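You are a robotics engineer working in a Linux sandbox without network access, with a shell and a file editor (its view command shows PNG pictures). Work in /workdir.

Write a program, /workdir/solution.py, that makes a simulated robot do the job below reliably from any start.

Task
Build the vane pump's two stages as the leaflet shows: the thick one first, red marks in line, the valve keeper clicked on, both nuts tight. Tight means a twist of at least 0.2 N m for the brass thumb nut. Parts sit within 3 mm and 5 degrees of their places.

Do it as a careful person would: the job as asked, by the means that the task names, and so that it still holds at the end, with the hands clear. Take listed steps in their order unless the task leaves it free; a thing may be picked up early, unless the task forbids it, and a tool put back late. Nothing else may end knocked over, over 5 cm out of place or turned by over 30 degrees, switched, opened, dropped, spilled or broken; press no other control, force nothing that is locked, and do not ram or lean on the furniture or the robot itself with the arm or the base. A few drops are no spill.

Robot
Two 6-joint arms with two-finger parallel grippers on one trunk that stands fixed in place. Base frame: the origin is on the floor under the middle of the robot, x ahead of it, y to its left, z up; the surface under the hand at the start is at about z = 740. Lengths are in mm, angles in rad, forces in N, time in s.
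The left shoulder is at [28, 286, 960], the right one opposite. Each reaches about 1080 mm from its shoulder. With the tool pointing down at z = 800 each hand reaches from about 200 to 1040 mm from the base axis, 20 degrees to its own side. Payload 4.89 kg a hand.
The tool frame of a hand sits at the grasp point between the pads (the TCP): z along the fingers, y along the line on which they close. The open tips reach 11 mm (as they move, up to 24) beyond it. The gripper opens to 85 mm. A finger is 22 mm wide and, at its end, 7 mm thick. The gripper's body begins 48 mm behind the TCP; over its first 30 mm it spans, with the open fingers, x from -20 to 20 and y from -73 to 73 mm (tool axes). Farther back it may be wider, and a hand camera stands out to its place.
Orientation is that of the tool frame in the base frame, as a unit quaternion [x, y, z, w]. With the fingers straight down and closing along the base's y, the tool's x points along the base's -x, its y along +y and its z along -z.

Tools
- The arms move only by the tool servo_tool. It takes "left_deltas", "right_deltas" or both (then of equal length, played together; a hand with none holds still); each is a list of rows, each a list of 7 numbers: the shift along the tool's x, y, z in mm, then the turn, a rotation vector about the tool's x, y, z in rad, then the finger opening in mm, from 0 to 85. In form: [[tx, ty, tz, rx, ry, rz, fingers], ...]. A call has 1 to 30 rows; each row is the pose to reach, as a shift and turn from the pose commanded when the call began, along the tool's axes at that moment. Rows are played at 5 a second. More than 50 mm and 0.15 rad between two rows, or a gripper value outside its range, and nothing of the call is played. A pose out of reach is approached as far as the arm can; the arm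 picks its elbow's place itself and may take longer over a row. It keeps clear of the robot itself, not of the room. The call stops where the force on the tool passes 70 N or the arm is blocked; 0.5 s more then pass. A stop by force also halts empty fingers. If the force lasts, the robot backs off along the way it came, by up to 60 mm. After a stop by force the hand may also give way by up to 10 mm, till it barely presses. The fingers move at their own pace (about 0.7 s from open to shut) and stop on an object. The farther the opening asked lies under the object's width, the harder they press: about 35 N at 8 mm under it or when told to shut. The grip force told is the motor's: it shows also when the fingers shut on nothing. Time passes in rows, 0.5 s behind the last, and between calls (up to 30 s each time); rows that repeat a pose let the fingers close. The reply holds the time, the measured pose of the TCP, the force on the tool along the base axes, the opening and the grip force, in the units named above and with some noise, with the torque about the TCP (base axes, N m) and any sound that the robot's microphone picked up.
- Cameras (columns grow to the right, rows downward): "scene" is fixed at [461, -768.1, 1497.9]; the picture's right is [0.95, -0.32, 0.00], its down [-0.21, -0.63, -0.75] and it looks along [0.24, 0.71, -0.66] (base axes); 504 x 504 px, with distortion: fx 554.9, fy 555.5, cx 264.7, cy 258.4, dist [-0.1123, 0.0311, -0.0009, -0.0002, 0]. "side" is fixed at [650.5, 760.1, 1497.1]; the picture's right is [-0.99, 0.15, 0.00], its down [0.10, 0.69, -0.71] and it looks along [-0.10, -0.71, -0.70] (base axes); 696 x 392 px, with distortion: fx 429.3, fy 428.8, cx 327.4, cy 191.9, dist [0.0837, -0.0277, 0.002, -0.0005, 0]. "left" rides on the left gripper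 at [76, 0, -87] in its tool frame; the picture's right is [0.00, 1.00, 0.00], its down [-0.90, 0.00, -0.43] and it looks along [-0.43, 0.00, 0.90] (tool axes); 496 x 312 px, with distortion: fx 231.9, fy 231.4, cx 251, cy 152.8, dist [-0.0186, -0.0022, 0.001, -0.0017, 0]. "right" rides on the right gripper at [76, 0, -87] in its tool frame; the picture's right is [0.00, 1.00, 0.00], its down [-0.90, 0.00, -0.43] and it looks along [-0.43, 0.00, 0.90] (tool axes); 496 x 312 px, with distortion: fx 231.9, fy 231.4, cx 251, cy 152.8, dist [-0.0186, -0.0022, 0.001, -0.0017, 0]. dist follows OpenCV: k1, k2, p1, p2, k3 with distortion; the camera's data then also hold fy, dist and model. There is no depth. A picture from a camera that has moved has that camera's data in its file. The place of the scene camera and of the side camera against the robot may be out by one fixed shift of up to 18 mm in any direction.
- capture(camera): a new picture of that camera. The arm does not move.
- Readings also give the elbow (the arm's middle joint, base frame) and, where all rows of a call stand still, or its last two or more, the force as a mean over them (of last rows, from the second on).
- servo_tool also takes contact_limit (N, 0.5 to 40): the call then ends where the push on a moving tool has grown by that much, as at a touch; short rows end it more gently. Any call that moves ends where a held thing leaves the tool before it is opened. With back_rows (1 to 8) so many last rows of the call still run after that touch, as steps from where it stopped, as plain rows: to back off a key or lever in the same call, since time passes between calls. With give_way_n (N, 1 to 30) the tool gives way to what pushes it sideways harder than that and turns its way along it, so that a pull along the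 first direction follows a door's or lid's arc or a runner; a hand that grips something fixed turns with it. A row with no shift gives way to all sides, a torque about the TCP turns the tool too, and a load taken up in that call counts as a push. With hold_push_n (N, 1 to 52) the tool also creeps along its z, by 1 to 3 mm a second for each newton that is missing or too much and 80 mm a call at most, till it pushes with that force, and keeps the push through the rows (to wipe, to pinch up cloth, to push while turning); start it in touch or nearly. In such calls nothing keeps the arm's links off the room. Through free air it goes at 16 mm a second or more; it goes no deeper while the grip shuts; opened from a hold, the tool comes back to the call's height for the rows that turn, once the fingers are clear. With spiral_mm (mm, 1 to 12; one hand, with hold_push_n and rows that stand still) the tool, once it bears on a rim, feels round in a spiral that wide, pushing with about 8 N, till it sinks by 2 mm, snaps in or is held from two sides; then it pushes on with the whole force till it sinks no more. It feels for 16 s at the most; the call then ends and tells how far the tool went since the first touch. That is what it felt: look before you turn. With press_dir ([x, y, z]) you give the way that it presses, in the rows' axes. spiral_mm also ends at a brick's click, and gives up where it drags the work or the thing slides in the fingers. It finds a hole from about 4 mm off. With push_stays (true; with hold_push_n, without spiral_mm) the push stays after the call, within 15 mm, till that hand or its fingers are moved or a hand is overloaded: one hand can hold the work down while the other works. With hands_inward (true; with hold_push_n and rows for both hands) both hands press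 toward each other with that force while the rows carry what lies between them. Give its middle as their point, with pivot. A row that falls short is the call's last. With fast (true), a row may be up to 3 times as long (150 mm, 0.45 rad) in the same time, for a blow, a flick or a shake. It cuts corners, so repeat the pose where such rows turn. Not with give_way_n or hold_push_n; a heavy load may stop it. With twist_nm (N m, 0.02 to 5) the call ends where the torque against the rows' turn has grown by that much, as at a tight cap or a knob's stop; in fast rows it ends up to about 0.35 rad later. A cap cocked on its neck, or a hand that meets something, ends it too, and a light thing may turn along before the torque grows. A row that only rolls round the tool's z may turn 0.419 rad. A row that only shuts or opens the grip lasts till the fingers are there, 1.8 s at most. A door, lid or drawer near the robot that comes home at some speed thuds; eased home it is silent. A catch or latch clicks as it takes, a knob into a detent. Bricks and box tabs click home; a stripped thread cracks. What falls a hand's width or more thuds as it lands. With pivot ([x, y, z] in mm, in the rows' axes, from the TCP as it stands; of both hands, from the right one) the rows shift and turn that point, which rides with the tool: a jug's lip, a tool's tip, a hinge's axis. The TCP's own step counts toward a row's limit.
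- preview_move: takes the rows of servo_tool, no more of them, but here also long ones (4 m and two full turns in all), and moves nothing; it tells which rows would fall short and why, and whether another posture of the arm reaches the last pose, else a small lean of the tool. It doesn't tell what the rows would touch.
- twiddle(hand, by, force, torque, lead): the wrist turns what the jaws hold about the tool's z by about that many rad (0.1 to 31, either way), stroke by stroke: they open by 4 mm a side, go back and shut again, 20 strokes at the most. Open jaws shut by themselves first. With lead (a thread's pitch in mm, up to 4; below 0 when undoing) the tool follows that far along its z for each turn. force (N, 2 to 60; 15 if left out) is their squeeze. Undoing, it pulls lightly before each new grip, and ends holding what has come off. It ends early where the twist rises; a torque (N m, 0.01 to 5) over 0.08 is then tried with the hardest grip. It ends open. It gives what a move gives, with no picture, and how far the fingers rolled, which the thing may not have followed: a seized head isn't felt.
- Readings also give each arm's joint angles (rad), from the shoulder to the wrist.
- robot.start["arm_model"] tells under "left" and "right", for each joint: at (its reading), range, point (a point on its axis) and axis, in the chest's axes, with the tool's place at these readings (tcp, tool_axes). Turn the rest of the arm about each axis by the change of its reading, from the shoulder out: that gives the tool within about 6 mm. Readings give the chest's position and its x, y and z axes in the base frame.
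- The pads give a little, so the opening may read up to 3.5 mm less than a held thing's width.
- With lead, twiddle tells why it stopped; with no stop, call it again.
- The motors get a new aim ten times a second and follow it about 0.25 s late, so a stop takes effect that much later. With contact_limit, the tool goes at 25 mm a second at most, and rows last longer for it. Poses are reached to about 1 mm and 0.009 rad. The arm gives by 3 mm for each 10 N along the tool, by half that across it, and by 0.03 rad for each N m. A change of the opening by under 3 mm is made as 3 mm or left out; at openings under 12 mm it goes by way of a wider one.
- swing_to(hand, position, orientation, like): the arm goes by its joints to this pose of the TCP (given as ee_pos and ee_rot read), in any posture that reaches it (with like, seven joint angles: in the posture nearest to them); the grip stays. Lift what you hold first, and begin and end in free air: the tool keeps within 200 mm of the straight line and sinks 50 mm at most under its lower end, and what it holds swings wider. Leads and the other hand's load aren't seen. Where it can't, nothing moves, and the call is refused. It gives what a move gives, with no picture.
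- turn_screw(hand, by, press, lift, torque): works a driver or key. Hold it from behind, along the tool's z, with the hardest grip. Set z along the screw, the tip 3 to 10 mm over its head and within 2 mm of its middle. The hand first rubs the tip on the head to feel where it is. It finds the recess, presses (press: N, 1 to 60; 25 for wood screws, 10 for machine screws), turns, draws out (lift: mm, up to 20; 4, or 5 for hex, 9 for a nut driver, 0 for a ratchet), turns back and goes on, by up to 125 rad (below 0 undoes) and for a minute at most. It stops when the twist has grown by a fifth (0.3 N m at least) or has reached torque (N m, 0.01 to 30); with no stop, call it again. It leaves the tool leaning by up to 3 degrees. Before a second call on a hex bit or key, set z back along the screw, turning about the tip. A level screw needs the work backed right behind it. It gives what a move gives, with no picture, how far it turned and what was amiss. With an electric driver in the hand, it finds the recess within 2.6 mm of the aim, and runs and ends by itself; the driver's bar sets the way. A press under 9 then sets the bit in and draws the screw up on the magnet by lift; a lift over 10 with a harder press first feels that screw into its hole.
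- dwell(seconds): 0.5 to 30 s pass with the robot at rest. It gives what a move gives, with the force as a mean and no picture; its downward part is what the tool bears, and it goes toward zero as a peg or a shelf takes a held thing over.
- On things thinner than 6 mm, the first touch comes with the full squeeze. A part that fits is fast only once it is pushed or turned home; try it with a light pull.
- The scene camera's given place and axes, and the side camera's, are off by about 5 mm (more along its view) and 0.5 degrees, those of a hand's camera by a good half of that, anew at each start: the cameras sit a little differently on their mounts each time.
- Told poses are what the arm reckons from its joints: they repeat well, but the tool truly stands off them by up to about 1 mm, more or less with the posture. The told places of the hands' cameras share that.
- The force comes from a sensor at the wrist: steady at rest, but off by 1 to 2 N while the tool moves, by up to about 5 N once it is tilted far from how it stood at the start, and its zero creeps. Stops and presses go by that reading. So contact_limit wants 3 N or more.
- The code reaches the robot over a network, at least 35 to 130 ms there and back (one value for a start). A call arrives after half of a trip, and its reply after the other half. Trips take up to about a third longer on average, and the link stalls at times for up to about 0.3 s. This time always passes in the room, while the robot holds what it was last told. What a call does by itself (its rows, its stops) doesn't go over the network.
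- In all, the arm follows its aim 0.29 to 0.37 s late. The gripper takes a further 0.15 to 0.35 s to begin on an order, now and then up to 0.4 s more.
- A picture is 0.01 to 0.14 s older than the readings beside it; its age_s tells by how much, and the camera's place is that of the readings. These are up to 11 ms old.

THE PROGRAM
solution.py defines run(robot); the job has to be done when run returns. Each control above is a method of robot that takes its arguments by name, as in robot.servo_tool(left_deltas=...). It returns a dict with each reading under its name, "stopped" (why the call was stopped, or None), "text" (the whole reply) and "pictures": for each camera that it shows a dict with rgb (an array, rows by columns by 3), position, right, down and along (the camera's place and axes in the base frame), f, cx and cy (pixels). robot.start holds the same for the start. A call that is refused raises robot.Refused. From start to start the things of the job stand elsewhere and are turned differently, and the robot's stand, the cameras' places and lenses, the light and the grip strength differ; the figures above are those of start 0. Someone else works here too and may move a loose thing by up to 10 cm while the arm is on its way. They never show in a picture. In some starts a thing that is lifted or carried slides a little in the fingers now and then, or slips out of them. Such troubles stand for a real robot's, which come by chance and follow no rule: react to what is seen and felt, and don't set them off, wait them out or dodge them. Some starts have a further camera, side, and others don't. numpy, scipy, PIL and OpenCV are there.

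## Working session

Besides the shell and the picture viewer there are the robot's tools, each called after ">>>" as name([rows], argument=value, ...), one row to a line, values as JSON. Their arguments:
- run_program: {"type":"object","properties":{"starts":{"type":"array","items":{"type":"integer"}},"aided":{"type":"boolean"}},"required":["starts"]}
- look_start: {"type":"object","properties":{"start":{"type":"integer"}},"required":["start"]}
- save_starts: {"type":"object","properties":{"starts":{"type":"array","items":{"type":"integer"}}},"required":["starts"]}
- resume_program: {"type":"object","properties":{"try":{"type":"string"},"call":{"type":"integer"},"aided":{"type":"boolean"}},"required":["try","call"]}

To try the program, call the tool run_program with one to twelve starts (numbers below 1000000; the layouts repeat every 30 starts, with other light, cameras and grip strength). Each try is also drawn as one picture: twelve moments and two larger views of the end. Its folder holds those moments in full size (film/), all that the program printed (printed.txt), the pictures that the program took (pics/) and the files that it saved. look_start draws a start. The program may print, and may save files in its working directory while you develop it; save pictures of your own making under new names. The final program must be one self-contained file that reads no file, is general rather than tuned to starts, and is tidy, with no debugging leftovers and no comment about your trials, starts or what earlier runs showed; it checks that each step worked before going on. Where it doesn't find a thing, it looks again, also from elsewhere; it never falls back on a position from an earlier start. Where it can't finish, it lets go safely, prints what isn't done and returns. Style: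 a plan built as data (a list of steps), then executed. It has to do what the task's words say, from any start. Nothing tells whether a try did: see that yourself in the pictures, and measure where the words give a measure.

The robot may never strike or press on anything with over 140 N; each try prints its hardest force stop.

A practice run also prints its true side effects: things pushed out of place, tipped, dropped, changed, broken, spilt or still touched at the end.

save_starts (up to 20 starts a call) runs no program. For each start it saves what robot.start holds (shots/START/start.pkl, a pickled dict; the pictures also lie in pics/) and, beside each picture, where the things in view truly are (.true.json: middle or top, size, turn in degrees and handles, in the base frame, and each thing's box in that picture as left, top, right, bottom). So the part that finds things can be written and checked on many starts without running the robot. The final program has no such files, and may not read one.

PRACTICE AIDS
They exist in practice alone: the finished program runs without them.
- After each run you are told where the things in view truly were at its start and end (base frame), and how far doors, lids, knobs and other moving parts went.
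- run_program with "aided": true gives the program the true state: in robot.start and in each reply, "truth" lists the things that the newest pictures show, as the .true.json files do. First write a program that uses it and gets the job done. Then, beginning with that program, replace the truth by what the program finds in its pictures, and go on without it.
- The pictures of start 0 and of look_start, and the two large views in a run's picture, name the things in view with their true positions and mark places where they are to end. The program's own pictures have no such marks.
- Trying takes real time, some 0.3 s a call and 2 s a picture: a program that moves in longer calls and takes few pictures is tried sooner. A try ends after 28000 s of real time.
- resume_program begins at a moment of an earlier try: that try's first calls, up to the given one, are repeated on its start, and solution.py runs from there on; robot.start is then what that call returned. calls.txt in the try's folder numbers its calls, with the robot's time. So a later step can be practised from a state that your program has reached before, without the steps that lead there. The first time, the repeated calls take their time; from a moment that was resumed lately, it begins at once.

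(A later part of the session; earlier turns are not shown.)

```bash
cd /workdir && sed -n 1,400p src/60_job.py
```

```text
# ---------------------------------------------------------------- getting about

class Stuck(Exception):
    """The work can't go on."""


class Bench:
    """The two hands, what is known to stand on the table, and the ways round it."""

    def __init__(self, robot):
        self.robot = robot
        self.hands = [Hand(robot, side) for side in ("left", "right")]
        self.busy = self.hands[0]
        self.pump = self.leaflet = None
        self.holders, self.fitted, self.stock = [], [], []

    @property
    def fixtures(self):
        if not self.pump:
            return []
        return [self.pump, self.leaflet, Body(NEXT_WORKPLACE, self.pump.pose), *self.holders, *self.fitted]

    def wanted(self, kind):
        """How many parts of a kind are still to be fitted."""
        return sum(step.kind == kind for step in PLAN[len(self.fitted):])

    def obstacles(self, but=None):
        return self.fixtures + [part.body for part in self.stock if part is not but]

    @property
    def decks(self):
        """The level faces on which a part may come to lie, each as a body of its own."""
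        stack = [body for body in self.fitted if body.shape.radius > 40]
        loose = [part.body for part in self.stock if part.kind.shape.radius > 40 and part.body.pose[2, 2] > 0.99]
        return [Body(Shape((solid,)), body.pose) for body in (self.pump, *self.holders, *stack[-1:], *loose)
                for solid in body.shape.solids if min(solid.a, solid.b) > 7]

    def hands_for(self, place):
        """Both hands, first the one on whose side of the pump a place lies; near the middle, the one at work."""
        return self.hands if place[1] + 40 * self.busy.sign > self.pump.pose[1, 3] else self.hands[::-1]

    def clearance(self, hand, pose):
        """The tool's height at which the hand and its load pass over the loose parts and the studs."""
        shapes = (gripper(round(hand.opening)), hand.held) if hand.held else (gripper(85), jaws(0))
        points = carry(pose, np.vstack([shape.skin for shape in shapes]))
        over_pump = norm(points[:, :2] - self.pump.pose[:2, 3], axis=1) < 90 if self.pump else True
        return pose[2, 3] + (TABLE + np.where(over_pump, OVER_STUDS, 48 if hand.held else 88) - points[:, 2]).max()

    def hop(self, hand, corners):
        """Poses through the corners, raised as far as what lies under them asks."""
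        poses = corners[:1] + [pose for a, b in zip(corners, corners[1:]) for pose in hand.line(a, b, 35)]
        needs = np.array([self.clearance(hand, pose) for pose in poses])
        needs = np.maximum(needs[:-1], needs[1:])
        needs[0], needs[-1] = max(needs[0], corners[0][2, 3]), max(needs[-1], corners[-1][2, 3])
        heights = np.minimum(np.maximum.accumulate(needs), np.maximum.accumulate(needs[::-1])[::-1])
        way = [corners[0]]
        for start, end, height in zip(poses, poses[1:], heights):
            way += [at_height(start, height)] * int(abs(height - way[-1][2, 3]) > 6) + [at_height(end, height)]
        return way[1:]

    def route(self, hand, goal):
        """Up, across and down; with a detour where the leaflet is in the way or the arm can't follow."""
        detours = [[]]
        for back in (0, 80, -80, 160, 260):
            corners = [shift(-back) @ plumb(pose) for pose in (hand.pose, goal)]
            detours += [corners[:1], corners[1:], corners]

        def room(way):
            if any(not 230 < hand.posture(pose).stretch < 812 for pose in way[:-1]):
                return -1
            return min([15] + [Body(gripper(85), pose).gap([self.leaflet], 15) for pose in way[1:-1] if self.leaflet])

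        ways, rooms = [], []
        for detour in detours:
            ways.append(self.hop(hand, [hand.pose, *detour, goal]))
            rooms.append(room(ways[-1]))
            if rooms[-1] >= 15:
                break
        return ways[np.argmax(rooms)] + [goal]

    def park(self, hand):
        if apart(hand.pose, hand.rest)[0] > 20:
            hand.move(*self.route(hand, hand.rest))

    def travel(self, hand, goal, opening=None):
        """Brings a hand to a pose in free air, with the other one out of the way. Tells whether it got there."""
        self.park(next(other for other in self.hands if other is not hand))
        self.busy = hand
        for _ in range(2):
            low = self.clearance(hand, hand.pose) - hand.place[2]
            if opening is not None and abs(opening - hand.opening) > 3 and low > 0:
                hand.move(raised(hand.pose, low), rest=0)
            if not hand.move(*self.route(hand, goal), opening=opening, rest=2):
                break
            hand.move(raised(hand.pose, 40))
        return np.less(apart(hand.pose, goal), (4, 0.04)).all()

    def can_stand(self, hand, pose):
        return hand.reaches(pose) and Body(gripper(85), pose).gap(self.fixtures, 12) >= 12

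    def look_from(self, hand, pose):
        self.travel(hand, pose, 85)
        return hand.look()

    def can_see(self, hand, pose, points):
        """Whether the hand can stand at a pose and has most of the points in sight from there."""
        hidden = [body.hides(points + Z, carry(pose, CAMERA[:3, 3])) for body in self.fixtures]
        return np.any(hidden, axis=0).mean() < 0.25 and self.can_stand(hand, pose)


# ---------------------------------------------------------------- finding things

SEEN, SURE = 0.27, 0.35
HIGH_STANDS = [placed(0, 0, height, yaw) @ shift(*offset) @ DOWN for height in (90, 150)
               for yaw in (0, 0.8, -0.8, 1.6, -1.6) for offset in ((0, 65), (0, -65), (55, 0), (-70, 0))]
LOW_STANDS = [placed(0, 0, height, yaw) @ shift(80 - height) @ turn(-0.6 * Y) @ DOWN for height in (55, 90)
              for yaw in (-2.3, -0.8, 0.8, 2.3, 1.6, 0, -1.6)]


class Lookout(Bench):
    """Finds the pump and the loose parts."""

    def __init__(self, robot):
        super().__init__(robot)
        self.overview, self.blanks = [], []

    def find_pump(self):
        """Finds the pump's base in the first pictures, or else from other places."""
        views = [View(hand, self.robot.start["pictures"][hand.side]) for hand in self.hands]
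        for hand, x, y in ((None, 0, 0), *((hand, x, 120 * hand.sign) for x in (560, 700) for hand in self.hands)):
            if hand:
                views = [self.look_from(hand, shift(x, y, 1070) @ DOWN)]
            fits = [(match([view], body), body) for guess in search(views, PUMP, TABLE, (650, 0), (350, 450), 2)
                    for view in views for body in [refine([view], guess, reaches=(5, 4, 3, 2, 1.5))]]
            merit, pump = max(fits, key=lambda fit: fit[0])
            if merit > 0.33:
                self.pump = pump
                return self.find_leaflet(views)
        raise Stuck("the pump's base was not found")

    def find_leaflet(self, views):
        """Finds the leaflet, which stands behind the pump and has to be kept clear of."""
        margin = search(views, MARGIN, TABLE, carry(self.pump.pose, 200 * Y)[:2], (100, 200), 1)[0].pose
        if margin[:3, 1] @ self.pump.pose[:3, 1] < 0:
            margin = margin @ turn(np.pi * Z)
        self.leaflet = Body(LEAFLET, margin @ shift(0, -5) @ turn(-0.49 * X))

    def calibrate(self, hand, first):
        """Learns the camera's mount from the pump's base, and makes the arms agree on where that is."""
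        x, y = self.pump.pose[:2, 3]
        views = [self.look_from(hand, placed(x, y, TABLE + 175, yaw) @ turn(lean * Y) @ DOWN)
                 for yaw, lean in ((0, 0), (0, 0.45), (0, -0.6), (np.pi / 2, 0), (-np.pi / 2, 0))]
        seen = refine(views, self.pump, freedom((5 * X, 5 * Y, Z), (0.1 * Z,)),
                      reaches=(10, 8, 6, 4, 3, 2, 1.5, 1.5, 1.2), calibrate=True)
        if match(views, seen) < 0.4:
            raise Stuck(f"the {hand.side} camera does not show the pump's base well")
        if first:
            self.pump = Body(seen.shape, at_height(seen.pose, TABLE))
        hand.frame = self.pump.pose @ inv(seen.pose)
        hand.pose = views[-1].tool

    def survey(self, hand, ahead):
        """Views from a grid over the hand's side of the table; where the hand can't stand, from farther back."""
        x, y = self.pump.pose[:2, 3]
        rows, views = np.arange(x + ahead, 360, -140), []
        for index, aside in enumerate((110, 300) if hand.sign > 0 else (-60, -240, -420)):
            for row in rows[::-(-1) ** index]:
                poses = (shift(row - back, y + aside, TABLE + 195) @ DOWN for back in (0, 30, 60))
                pose = next((pose for pose in poses if self.can_stand(hand, pose)), None)
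                views += [] if pose is None else [self.look_from(hand, pose)]
        return views

    def get_ready(self):
        """Finds the pump, the leaflet, the loose parts and their holders."""
        self.find_pump()
        views = self.overview
        for hand in self.hands[::-1]:
            self.calibrate(hand, first=not views)
            views += self.survey(hand, 80)
        self.find_leaflet(views)
        middle, span = self.pump.pose[:2, 3] + (10, -50), (320, 540)
        self.holders = [part.body for part in take_stock(views, [VANE_BLOCK], [], self.fixtures, middle, span)[:1]]
        self.stock = take_stock(views, KINDS, self.decks[:1], self.fixtures, middle, span)
        self.holders += [Body(BAFFLE_REST, at_height(part.body.pose, TABLE)) for part in self.stock
                         if part.kind == BAFFLE and part.body.pose[2, 3] > TABLE + 12]
        log("holders", [b.pose[:3, 3] for b in self.holders], len(self.stock))

    def seek(self, kind, afresh=False):
        """Searches the table for parts of a kind, however they lie, and adds them to the stock.

        It looks for what has changed since the overview; or afresh: from other places, with no place ruled out.
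        """
        self.robot.note("everywhere", name=kind.name, afresh=afresh)
        if afresh:
            views = [view for hand in self.hands for view in self.survey(hand, 150)]
            self.blanks, taken = [], []
        else:
            earlier = self.overview[::1 if self.busy is self.overview[0].hand else -1]
            views = [self.look_from(view.hand, view.tool) for view in earlier]
            for view, before in zip(views, earlier):
                view.forget(before)
            taken = [part.body for part in self.stock if part.merit > SURE]
        for view in views:
            view.overlook([self.pump, *self.fitted])
        middle, span, least = self.pump.pose[:2, 3] + (-50, -50), (380, 600), 0.25 if afresh else 0.12
        seen = take_stock(views, [kind], self.decks, self.fixtures, middle, span, True, taken, least)
        seen = [part for part in seen if all(norm(part.body.middle - blank) > 10 for blank in self.blanks)][:4]
        log("seek", afresh, [(part.body.middle, round(part.merit, 2), tilt_of(part.body)) for part in seen], truth_all(kind))
        self.stock += seen

    def look_at(self, body, count, stands=HIGH_STANDS, known=()):
        """Views of a body from different sides, as many as can be had."""
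        views, points = [], body.face
        place = np.array([*body.middle[:2], points[:, 2].mean()])
        for hand, stand in itertools.product(self.hands_for(place), stands):
            pose = shift(*place) @ stand
            sight = unit(carry(pose, CAMERA[:3, 3]) - place)
            if all(norm(sight - unit(view.eye - place)) > 0.35 for view in views) and self.can_see(hand, pose, points):
                views.append(self.look_from(hand, pose))
                views[-1].overlook(known)
                if len(views) == count:
                    break
        return views

    def handicaps(self, part):
        """The kinds that a part may be. One whose parts are all known to be elsewhere is least likely."""
        handicaps = {part.kind: 0}
        for kind in KINDS:
            wanted = self.wanted(kind)
            known = sum(other.kind == kind and other.merit > SURE and not overlap(part.body, other.body)
                        for other in self.stock)
            if wanted and kind.colour == part.kind.colour and 0.7 < kind.shape.radius / part.kind.shape.radius < 1.4:
                handicaps.setdefault(kind, 0.05 if known < wanted else 0.2)
        return handicaps

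    def inspect(self, part):
        """Puts what really lies at a part's place into the stock in its stead. Returns it if it is of that kind."""
        self.stock = [other for other in self.stock if other is not part]
        self.robot.note("inspect", name=part.kind.name, pose=part.body.pose)
        handicaps, known = self.handicaps(part), [self.pump, *self.fitted]
        views = self.look_at(part.body, 3, HIGH_STANDS, known)
        seen, lead = identify(views, part, handicaps, self.decks, self.fixtures)
        log("inspect", seen.kind.name, round(seen.merit, 2), tilt_of(seen.body), seen.body.middle, "lead", round(lead, 2), truth_of(None, seen.kind, seen.body))
        if seen.merit > 0.15 and lead < 0.1 and seen.kind.shape.radius < 40:
            self.robot.note("closer", name=part.kind.name, pose=seen.body.pose)
            views += self.look_at(seen.body, 4, LOW_STANDS, known)
            seen, lead = identify(views, seen, handicaps, self.decks, self.fixtures)
            log("inspect", seen.kind.name, round(seen.merit, 2), tilt_of(seen.body), seen.body.middle, "closer", len(views) - 3, round(lead, 2), truth_of(None, seen.kind, seen.body))
        if seen.merit > SEEN:
            self.stock = [other for other in self.stock if other.kind.colour != seen.kind.colour
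                          or other.kind not in handicaps or not overlap(seen.body, other.body)] + [seen]
            if seen.kind == part.kind:
                return seen
        self.blanks.append(part.body.middle)
        return None

    def find(self, kind):
        """A loose part of a kind, seen from close by. Where none is left, the table is searched."""
        for attempt in range(3):
            if attempt:
                self.seek(kind, afresh=attempt > 1)
            while parts := [part for part in self.stock if part.kind == kind]:
                if seen := self.inspect(max(parts, key=lambda part: part.merit)):
                    self.stock = [part for part in self.stock if part.kind != kind or part.merit > SEEN]
                    return seen
        raise Stuck(f"no {kind.name} was found")

    def read_mark(self, part):
        """Turns a stator's frame so that its red mark lies at -y. Tells whether that is sure."""
        plain = []
        for side in sorted((part.body.pose @ spin for spin in part.kind.alike), key=lambda side: -side[0, 1]):
            level, wall = placed(*side[:3, 3], yaw_of(side)), carry(side, [(x, -29.5, 9) for x in (-12, 0, 12)])
            stands = ((hand, level @ placed(0, -out, height, np.pi / 2 + yaw) @ DOWN)
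                      for hand in self.hands_for(side[:3, 3])
                      for out, height in ((70, 110), (40, 90), (110, 190)) for yaw in (0, 0.5, -0.5))
            stand = next((stand for stand in stands if self.can_see(*stand, wall)), None)
            if stand is None:
                continue
            view = self.look_from(*stand)
            seen = judge([view], part.kind, Body(part.kind.shape, side), self.fixtures)
            log("mark", round(seen.merit, 2), round(redness(view, seen.body), 2))
            if seen.merit < 0.3:
                return False
            if redness(view, seen.body) > 0.25:
                part.body = Body(part.kind.shape, side)
                return True
            plain.append(side)
        if len(plain) == 1:
            part.body = Body(part.kind.shape, plain[0] @ turn(np.pi * Z))
        return len(plain) == 1


# ---------------------------------------------------------------- choosing a grip

class Hold(NamedTuple):
    """A way to move a part: the tool in the part's frame, the width gripped, the part's pose before and after."""
    cost: float
    hand: Hand
    tool: np.ndarray
    width: float
    start: np.ndarray
    end: np.ndarray
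    to_seat: bool = False


NO_HOLD = Hold(np.inf, None, None, None, None, None)
SPARE, AWKWARD, HOPELESS = 8, 30, 160


def pinch(tips, lean, width):
    """The tool's pose with its finger tips at a point, leaning about y; the camera is on the side of -x."""
    return shift(*tips) @ turn(lean * Y) @ DOWN @ shift(0, 0, -tip_reach(width))


def pinch_frames(part):
    """Frames on the part whose y is a line that the fingers can close along, and whose z points up."""
    x, y, z = part.body.pose[:3, :3].T
    if part.kind.shape.round and (abs(z[2]) < 0.95 or not part.kind.period):
        x = unit(np.cross(z, Z)) if abs(z[2]) < 0.999 else x
        axes = [turn(spin * z)[:3, :3] @ x for spin in np.arange(6) * np.pi / 6] if abs(z[2]) > 0.95 else [x, z]
    else:
        axes = [x, y, z]
    for axis in (sign * axis for axis in axes if abs(axis[2]) < 0.55 for sign in (1, -1)):
        ahead = unit(np.cross(axis, Z))
        frame = facing(ahead, np.cross(ahead, axis))
        skin = carry(inv(frame), part.body.skin)
        if np.ptp(skin[:, 1]) < 70:
            yield frame @ shift(*(skin.min(0) + skin.max(0)) / 2)


def bite(skin, up, lean, aside, tipping):
    """The finger tips' best place on a part, and how far the pads then reach over it.

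    The part's skin and the way up are given in a pinch frame. The tips clear the floor, also once the part is
    tipped about y.
    """
    half = skin[:, 1].max()
    touched = skin[abs(skin[:, 1]) > half - 0.8] * (1, 0, 1)
    patch = touched.min(0) + np.ptp(touched, axis=0) * np.mgrid[0:1:5j, 0:1, 0:1:5j].reshape(3, -1).T
    across, _, back = turn(lean * Y)[:3, :3].T
    steps = np.mgrid[-24:24:0.4, 0:1, -8:24:0.4].reshape(3, -1).T
    tips = patch.mean(0) + aside * X - 3 * back + steps
    depth = np.minimum(11 - abs((patch - tips[:, None]) @ across), (patch - tips[:, None]) @ back).max(1)
    for way, margin in ((up, 0.4), (carry(turn(-tipping * Y), Z), -0.6)):
        lowest = tips @ way - 11 * abs(across @ way) - (half + 7) * abs(way[1])
        depth[lowest < (skin @ way).min() + margin] = -99
    best = np.argmax(depth.clip(None, 5) - 0.1 * norm(steps, axis=1))
    return tips[best], depth[best]


class Planner(Lookout):
    """Chooses the hand and the grip."""

    def __init__(self, robot):
        super().__init__(robot)
        self.misses = []

    def effort(self, hand, pose, width, others):
        """What speaks against a tool pose: it is tight, twists the wrist, turns the camera outward or has failed."""
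        posture = hand.posture(pose)
        if not (hand.reaches(pose) and hand.reaches(raised(pose, 60))):
            return np.inf
        shut = Body(jaws(round(width)), pose)
        gap = min(Body(gripper(round(width + SPARE)), pose).gap(others, 12), shut.gap(others, 12),
                  min(body.distance(posture.joints, 80) for body in (self.pump, self.leaflet)) - 60)
        tight = max(0, 0.4 - min(gap, shut.skin[:, 2].min() - TABLE))
        if tight > 3:
            return np.inf
        outward = pose[:2, 0] @ unit(pose[:2, 3] - (400, self.pump.pose[1, 3]))
        missed = sum(np.less(apart(pose, miss), (5, 0.15)).all() for miss in self.misses)
        return (12 - gap) * 0.3 + 30 * tight + abs(posture.roll) ** 3 / 15 + 0.5 * outward + 20 * missed

    def hand_cost(self, hand, place):
        """What speaks against a hand: the place lies on the other side of the pump, or the other hand is at work."""
        return 0.02 * max(0, -hand.sign * (place[1] - self.pump.pose[1, 3])) + (hand is not self.busy)

    def plan_fitting(self, part, step):
        """The best hold that takes an upright part straight to its seat."""
        kind, grip, others = part.kind, GRIPS[part.kind], self.obstacles(but=part)
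        starts = [part.body.pose @ spin for spin in kind.turns]
        seats = [self.pump.pose @ shift(*step.seat) @ spin for spin in kind.turns]
        asides = (0, 10, -10, 22, -22) if kind.shape.radius > 40 else (0,)
        flips, solid = (0, np.pi) if kind.period else (0,), kind.shape.solids[0]
        ways = sorted((25 * abs(lean) + 0.4 * abs(aside) + 4 * higher + self.hand_cost(hand, part.body.middle),
                       lean, aside, higher, index, flip)
                      for lean in (0, 0.2, -0.2, 0.4, -0.4) for aside in asides for higher in (0, 1, 2)
                      for index, hand in enumerate(self.hands) for flip in flips)
        best = NO_HOLD
        for cost, lean, aside, higher, index, flip in ways:
            if cost >= min(best.cost, 25):
                break
            hand, slope = self.hands[index], abs(np.sin(lean))
            if grip.tips + higher + max(0, 11 - solid.a) * slope > solid.z1 - 2:
                continue
            tool = (shift(grip.aside + aside, 0, grip.tips + higher + 11 * slope) @ turn((grip.lean + lean) * Y)
                    @ turn(flip * Z) @ pinch((0, 0, 0), 0, grip.width))
            taking = [self.effort(hand, pose @ tool, grip.width, others) for pose in starts]
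            if cost + min(taking) >= best.cost:
```

```bash
cd /workdir && sed -n 400,750p src/60_job.py
```

```text
            if cost + min(taking) >= best.cost:
                continue
            leaving = [self.effort(hand, raised(pose, step.drop + step.short) @ tool, grip.width, self.fixtures)
                       if hand.reaches(at_height(pose, TABLE + OVER_STUDS) @ tool) else np.inf for pose in seats]
            start, end = starts[np.argmin(taking)], seats[np.argmin(leaving)]
            hold = Hold(cost + min(taking) + min(leaving), hand, tool, grip.width, start, end, to_seat=True)
            best = min(best, hold, key=lambda hold: hold.cost)
        return best

    def plan_righting(self, part):
        """The best hold that brings a part into the open and, by a quarter turn at most, nearer to standing upright."""
        others, holds = self.obstacles(but=part), []
        for frame in pinch_frames(part):
            local = Body(part.kind.shape, inv(frame) @ part.body.pose)
            width, needed = np.ptp(local.skin[:, 1]), -np.arctan2(local.pose[0, 2], local.pose[2, 2])
            needed = needed % np.pi if part.kind.reversible else (needed + 2.6) % (2 * np.pi) - 2.6
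            if abs(local.pose[1, 2]) > 0.9:
                needed = np.pi / 2 * (part.kind.shape.radius > 40)
            ways = [(lean, aside, 0, 8 * abs(lean) + 0.2 * abs(aside))
                    for lean in (0, 0.4, -0.4) for aside in (0, 7, -7, 14, -14)]
            if needed > 0.2:
                tipping = min(needed, np.pi / 2)
                ways += [(more - tipping / 3, 0, tipping, 10 * abs(more) - 5) for more in (0, 0.16, -0.16)]
            for lean, aside, tipping, cost in ways:
                tips, depth = bite(local.skin, frame[2, :3], lean, aside, tipping)
                pose, end = frame @ pinch(tips, lean, width), turn(tipping * Y) @ local.pose
                upright = abs(end[2, 2]) if part.kind.reversible else end[2, 2]
                cost += 35 * (1 - upright) + 6 * max(0, 4.2 - depth) ** 2
                holds += [Hold(cost + self.hand_cost(hand, frame[:3, 3]) + self.effort(hand, pose, width, others), hand,
                               inv(part.body.pose) @ pose, width, part.body.pose, end) for hand in self.hands]
        best = min(holds, key=lambda hold: hold.cost, default=NO_HOLD)
        if best.cost == np.inf:
            return best
        turned = Body(part.kind.shape, best.end)
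        return best._replace(end=self.free_place(best.hand, turned, best.tool, best.width, others, part.body.middle))

    def free_place(self, hand, body, tool, width, others, near):
        """A pose on the open table at which the hand can set a body down that is held and turned like this."""
        level = shift(*-body.middle[:2], TABLE - body.skin[:, 2].min()) @ body.pose
        spots = [self.pump.pose[:3, 3] + (ahead, aside, 0)
                 for ahead in range(-200, 101, 30) for aside in range(-390, 331, 30)]
        size = norm(body.skin - body.middle, axis=1).max()
        rooms = [min(other.distance(spot + np.outer((3, 10), Z), 200) for other in others) - size for spot in spots]
        costs = [0.02 * norm((spot - near)[:2]) + 0.3 * max(0, 45 - room) + self.hand_cost(hand, spot)
                 for spot, room in zip(spots, rooms)]
        best, least = None, np.inf
        for index in np.argsort(costs)[:25]:
            for yaw in np.arange(12) * np.pi / 6 if costs[index] < least else ():
                pose = placed(*spots[index][:2], 0, yaw) @ level
                heading = hand.posture(pose @ tool).heading
                outward = abs((pose @ tool)[:2, 2] @ (np.cos(heading), np.sin(heading)))
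                cost = costs[index] + self.effort(hand, pose @ tool, width, others) + 4 * outward
                if cost < least:
                    best, least = pose, cost
        if best is None:
            raise Stuck("no free place is within reach")
        return best

    def plan(self, part, step):
        """The next move of a part: to its seat if that is easy, or else into the open and upright."""
        ready = part.body.pose[2, 2] > 0.7 and (not part.kind.marked or self.read_mark(part))
        hold = self.plan_fitting(part, step) if ready else NO_HOLD
        if hold.cost > AWKWARD:
            righting = self.plan_righting(part)
            hold = righting if righting.cost + 15 < hold.cost else hold
        log(*told(hold))
        return hold

    def in_the_way(self, part, hold):
        """A loose neighbour that hems a part in and is itself much easier to take, or None."""
        if hold.cost <= 2 * AWKWARD:
            return None
        near = (other for other in self.stock if other is not part and part.body.gap([other.body]) < 20)
        return next((other for other in near if self.plan_righting(other).cost + AWKWARD < hold.cost), None)


# ---------------------------------------------------------------- building

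class Builder(Planner):
    """Carries out the steps."""

    def pick_up(self, part, hold):
        """Takes the part, if it is still where it was seen. Tells whether it is in the fingers."""
        hand, kind, goal = hold.hand, part.kind, hold.start @ hold.tool
        up = unit(np.cross(np.cross(goal[:3, 1], Z), goal[:3, 1]))
        over = part.body.skin[:, 2].max() - Body(jaws(round(hold.width)), goal).skin[:, 2].min()
        to_floor, over = over > np.ptp(part.body.skin[:, 2]) - 1, min(over, 15)
        if not self.travel(hand, shift(*up * (over + 28)) @ goal, hold.width + SPARE):
            self.misses.append(goal)
            return False
        self.robot.note("hover", name=kind.name, pose=hold.start)
        seen = judge([hand.look()], kind, Body(kind.shape, hold.start), self.fixtures,
                     freedom((3 * X, 3 * Y)), (5, 3, 2, 1.5, 1.5))
        log("hover", round(seen.merit, 2), seen.body.middle - part.body.middle)
        if seen.merit < min(0.35, 0.7 * part.merit) or apart(seen.body.pose, hold.start)[0] > 3.5:
            self.misses.append(goal)
            return False
        planned, goal = goal, seen.body.pose @ hold.tool
        hand.move(shift(*up * (over + 4)) @ goal, rest=0)
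        hand.move(raised(goal, -1.2 * to_floor), stride=5, contact_limit=4, rest=2)
        log("descent stopped" if apart(hand.pose, goal)[0] >= 2.5 else "descent", hand.place - goal[:3, 3], hand.force)
        if apart(hand.pose, goal)[0] < 2.5:
            hand.grip(hold.width - 9)
            log("grip", hand.opening, "dz", round(hand.place[2] - goal[2, 3], 1), hand.reply[hand.side + "_finger_force"], hand.force)
        if not hand.asked + 2 < hand.opening < hold.width + 3:
            self.misses.append(planned)
            hand.grip(hold.width + SPARE)
            hand.move(shift(*up * (over + 10)) @ hand.pose)
            return False
        held = inv(hold.tool)
        held[[0, 2], 3] = (inv(hand.pose) @ seen.body.pose)[[0, 2], 3]
        hand.held = Body(kind.shape, held)
        self.stock.remove(part)
        hand.move(raised(hand.pose, 25), stride=10, rest=2)
        self.gauge(hand, kind)
        return True

    def gauge(self, hand, kind):
        """Sees how the part sits in the fingers. Returns the view."""
        self.robot.note("held", name=kind.name, H=hand.held.pose)
        view = hand.look()
        x, y, z = hand.pose[:3, :3].T
        play = freedom((x, 0.2 * y, 1.5 * Z), (0.02 * y, 0.005 * z))
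        body = refine([view], hand.load, play, self.fixtures, (6, 4, 3, 2, 1.5, 1.5))
        held = inv(hand.pose) @ body.pose
        log("gauge", held[:3, 3] - hand.held.pose[:3, 3], np.degrees(turn_of(held @ inv(hand.held.pose))), round(match([view], body, self.fixtures), 2), truth_of(hand, kind, body))
        hand.held = Body(kind.shape, held)
        return view

    def put_down(self, hand, kind, pose):
        """Sets the held part on the table."""
        goal = pose @ inv(hand.held.pose)
        self.travel(hand, raised(goal, 14))
        hand.move(raised(goal, -3), stride=3, contact_limit=3.5)
        log("down", hand.place - goal[:3, 3], hand.force, hand.reply["stopped"])
        if kind.reversible and pose[2, 2] < -0.5:
            pose = pose @ shift(0, 0, kind.shape.height) @ DOWN
        self.stock.append(Part(kind, Body(kind.shape, pose), 0.5))
        self.let_go(hand)

    def set_aside(self, hand, kind):
        """Sets the held part down as it is, on the nearest free place."""
        pose = self.free_place(hand, hand.load, inv(hand.held.pose), hand.opening, self.obstacles(), hand.place)
        self.put_down(hand, kind, pose)

    def let_go(self, hand):
        hand.held = None
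        hand.grip(hand.opening + SPARE)
        hand.move(raised(hand.pose, 32), stride=16)

    def rotor_offset(self, view, held=()):
        """The move that takes the topmost rotor, which has play on its shaft, from its seat to where it is seen."""
        rotor = next(body for body in self.fitted[::-1] if body.shape.notches)
        others = [body for body in self.fixtures if body is not rotor and body.shape.radius > 40] + list(held)
        seen = refine([view], rotor, freedom((X, Y), (0.06 * Z,)), others, (3, 2, 1.5, 1.5, 1.2))
        return seen.pose @ inv(rotor.pose)

    def insert(self, hand, step, seat):
        """Brings the held part down its guide. Tells whether it got there."""
        for twist in (0, 0.012, -0.012, 0):
            target = seat @ turn(twist * Z)
            if not self.travel(hand, at_height(target, TABLE + OVER_STUDS) @ inv(hand.held.pose)):
                return False
            view = self.gauge(hand, step.kind)
            if step.kind in (LONG_VANE, SHORT_VANE):
                target = self.rotor_offset(view, [hand.load]) @ target
                log("slot", (inv(self.pump.pose) @ target)[:3, 3] - step.seat, round(np.degrees(yaw_of(inv(seat) @ target)), 1), truth_stage(step))
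            hand.move(at_height(target, TABLE + step.entry + 4) @ inv(hand.held.pose), stride=15)
            if self.lower(hand, raised(target, step.drop + step.short) @ inv(hand.held.pose), not step.drop):
                return True
        return False

    def lower(self, hand, goal, to_touch):
        """Lowers the held part gently, and feels for the way on where it bears on a rim. Tells whether it got down."""
        aim = goal
        for _ in range(3):
            hand.move(raised(aim, -2 * to_touch), stride=4, contact_limit=6)
            left = hand.place[2] - goal[2, 3]
            log("lower", bool(hand.reply["stopped"]), hand.place - goal[:3, 3], hand.force, heard(hand))
            if left < 1.5:
                return True
            hand.play([hand.pose] * 3, hold_push_n=10, spiral_mm=3, press_dir=(-hand.pose[2, :3]).tolist())
            log("spiral", hand.place - goal[:3, 3], hand.force, (hand.reply["stopped"] or "")[28:70])
            if hand.place[2] - goal[2, 3] < 1.5:
                if not to_touch:
                    hand.move(goal, rest=2)
                return True
            if hand.place[2] - goal[2, 3] > left - 1.5:
                break
            aim = at_height(hand.pose, goal[2, 3])
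        return False

    def sits(self, kind, seat, play=3):
        """Whether the part is seen on its seat, and no more than play over it."""
        self.robot.note("placed", name=kind.name, pose=seat)
        views = []
        for count, stands in ((2, HIGH_STANDS), (3, LOW_STANDS)):
            views += self.look_at(Body(kind.shape, seat), count, stands)
            bodies = (Body(kind.shape, raised(seat, height)) for height in (0, 4, 8, 12))
            seen = max((judge(views, kind, body, self.fixtures, freedom((X, Y, 2 * Z)), most=5) for body in bodies),
                       key=lambda seen: seen.merit)
            off = seen.body.pose[:3, 3] - seat[:3, 3]
            log("placed", len(views), off, round(seen.merit, 2), truth_of(None, kind, Body(kind.shape, seat)))
            if seen.merit > 0.25 and norm(off[:2]) < 3 and abs(off[2]) < play:
                return True
        return False

    def poise(self, poses, width, opening):
        """Brings a hand over the easiest of some tool poses on the pump. Returns the hand and that pose."""
        ways = sorted(itertools.product(self.hands, poses), key=lambda way:
                      self.hand_cost(way[0], way[1][:3, 3]) + self.effort(*way, width, self.obstacles()))
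        for hand, goal in ways[:4]:
            if self.travel(hand, raised(goal, 40), opening):
                return hand, goal
        raise Stuck("no hand got over the pump")

    def nudge(self, axis, angle):
        """Sets the edges of the finger tips lightly onto the two vanes and twists them about the rotor's axis."""
        hand, goal = self.poise([axis @ pinch((0, 0, 0), lean, 21) @ shift(-11) for lean in (-0.9, -0.8, -0.7)], 21, 21)
        hand.move(raised(goal, 6), stride=15, rest=2)
        hand.move(raised(goal, -4), stride=2, contact_limit=3)
        touching = at_height(goal, max(hand.place[2] - 2, goal[2, 3] - 4))
        log("nudge", hand.side, round(angle, 2), round(hand.place[2] - goal[2, 3], 1), goal[:3, 2].round(2).tolist())
        hand.move(touching, nudged(touching, np.r_[0, 0, 0, angle * Z], axis[:3, 3]), rest=3)
        hand.move(raised(hand.pose, 10), stride=5, rest=0)

    def square(self, step, seat):
        """Looks at the rotor and its vanes from straight above, and nudges them until they stand straight."""
        axis = self.pump.pose @ placed(0, SHAFT_Y, step.entry - 1, np.pi / 2)
        stands = [axis @ turn(yaw * Z) @ shift(CAMERA[0, 3], 0, 31) @ DOWN for yaw in (0.3, -0.3, 0.7, -0.7)]
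        vanes = self.fitted[-1], Body(step.kind.shape, seat)
        for limit in np.radians(np.linspace(3.2, 4.6, 15)):
            hands = sorted(self.hands, key=lambda hand: hand is not self.busy)
            view = self.look_from(*max(itertools.product(hands, stands), key=lambda stand: self.can_stand(*stand)))
            skews = [yaw_of(self.rotor_offset(view)), *(slant(view, vane) for vane in vanes)]
            log("skews", np.degrees(skews), truth_stage(step))
            worst = max(skews, key=abs)
            if abs(worst) < limit:
                return
            self.nudge(axis, np.clip(-2 * worst, -0.16, 0.16))
        raise Stuck(f"a {step.kind.name} does not stand straight")

    def click(self, step, seat):
        """Presses the keeper home with the shut fingers."""
        tool = pinch(step.kind.shape.height * Z, 0, 0)
        hand, goal = self.poise([seat @ spin @ tool for spin in step.kind.alike], 0, 0)
        hand.move(raised(goal, 12), stride=15, rest=2)
        hand.move(raised(goal, -2), stride=3, contact_limit=4)
        clicked = any("snap" in hand.play([hand.pose] * 6, hold_push_n=force)["text"] for force in (30, 36, 44))
        log("press", clicked, hand.place - goal[:3, 3])
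        hand.move(raised(hand.pose, 30), stride=10)
        if not clicked:
            raise Stuck("the valve keeper did not click")

    def twist(self, hand, by, torque):
        """Turns the nut between the fingers by that much at most. Tells whether the torque was reached."""
        reply = hand.read(self.robot.twiddle(hand=hand.side, by=by, lead=PITCH, torque=torque))
        hand.asked = min(hand.opening, 85)
        log("twiddle", torque, reply["fingers rolled"], reply["stopped"], hand.place, heard(hand))
        return "torque" in (reply["stopped"] or "")

    def tighten(self, step, seat):
        """Runs the nut down its stud until it is tight, and a little more to be safe."""
        grip = GRIPS[step.kind]
        tool = pinch((grip.tips + step.short) * Z, 0, grip.width)
        hand, goal = self.poise([seat @ spin @ tool for spin in step.kind.alike], grip.width, grip.width + 10)
        hand.move(raised(goal, 20), stride=10, rest=2)
        hand.move(goal, stride=5, contact_limit=8)
        tight = any(self.twist(hand, 31, TIGHT) for _ in range(8))
        if tight:
            self.twist(hand, 1, FIRM)
        hand.move(raised(hand.pose, 32), stride=16)
        if not (tight and self.sits(step.kind, seat)):
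            raise Stuck("a thumb nut did not get tight")

    def attempt(self, part, hold, step):
        """Moves a part as planned. Tells whether it is then on its seat; if it is lost, it is looked for."""
        hand, kind = hold.hand, part.kind
        try:
            if not self.pick_up(part, hold):
                return False
            if not hold.to_seat:
                self.put_down(hand, kind, hold.end)
                return False
            if not self.insert(hand, step, hold.end):
                self.set_aside(hand, kind)
                return False
        except Slipped:
            self.blanks = []
            log("SLIPPED", hand.place)
        over_seat = hold.to_seat and norm((hand.place - hold.end[:3, 3])[:2]) < 45
        self.let_go(hand)
        if over_seat and self.sits(kind, raised(hold.end, step.short), 5):
            return True
        if not self.inspect(part):
            self.seek(kind)
        return False

    def fit(self, step):
        """Brings a part to its seat. One that has moved, fallen or slipped is found and taken anew."""
        self.blanks, self.misses = [], []
        for _ in range(20):
            part = self.find(step.kind)
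            hold = self.plan(part, step)
            if neighbour := self.in_the_way(part, hold):
                log("IN THE WAY", neighbour.kind.name)
                part = self.inspect(neighbour)
                if part is None:
                    continue
                hold = self.plan_righting(part)
            if hold.cost > HOPELESS or sum(norm(miss[:2, 3] - part.body.middle[:2]) < 45 for miss in self.misses) > 4:
                log("NO HOLD")
                self.misses = []
                self.stock.remove(part)
                self.blanks.append(part.body.middle)
            elif self.attempt(part, hold, step):
                break
        else:
            raise Stuck(f"the {step.kind.name} did not go in")
        if step.finish:
            getattr(self, step.finish)(step, hold.end)
        self.fitted.append(Body(step.kind.shape, hold.end))
        self.stock = [part for part in self.stock if self.wanted(part.kind)]

    def withdraw(self):
        """Sets down what a hand still holds and takes both hands away."""
        for hand in self.hands:
            with suppress(Stuck, Slipped, self.robot.Refused):
                if hand.held:
                    self.set_aside(hand, PLAN[len(self.fitted)].kind)
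            with suppress(Slipped, self.robot.Refused):
                self.park(hand)


def run(robot):
    """Does the job, or as much of it as can be done, and leaves the hands clear."""
    builder = Builder(robot)
    try:
        builder.get_ready()
        for step in PLAN:
            log("=====", step.kind.name, "call", robot.n)
            builder.fit(step)
        print("The pump is built.")
    except Exception as trouble:
        log("TRACE", __import__("traceback").format_exc())
        left = ", ".join(step.kind.name for step in PLAN[len(builder.fitted):])
        print(f"Stopped ({type(trouble).__name__}): {trouble}. Not fitted: {left}.")
    builder.withdraw()
```

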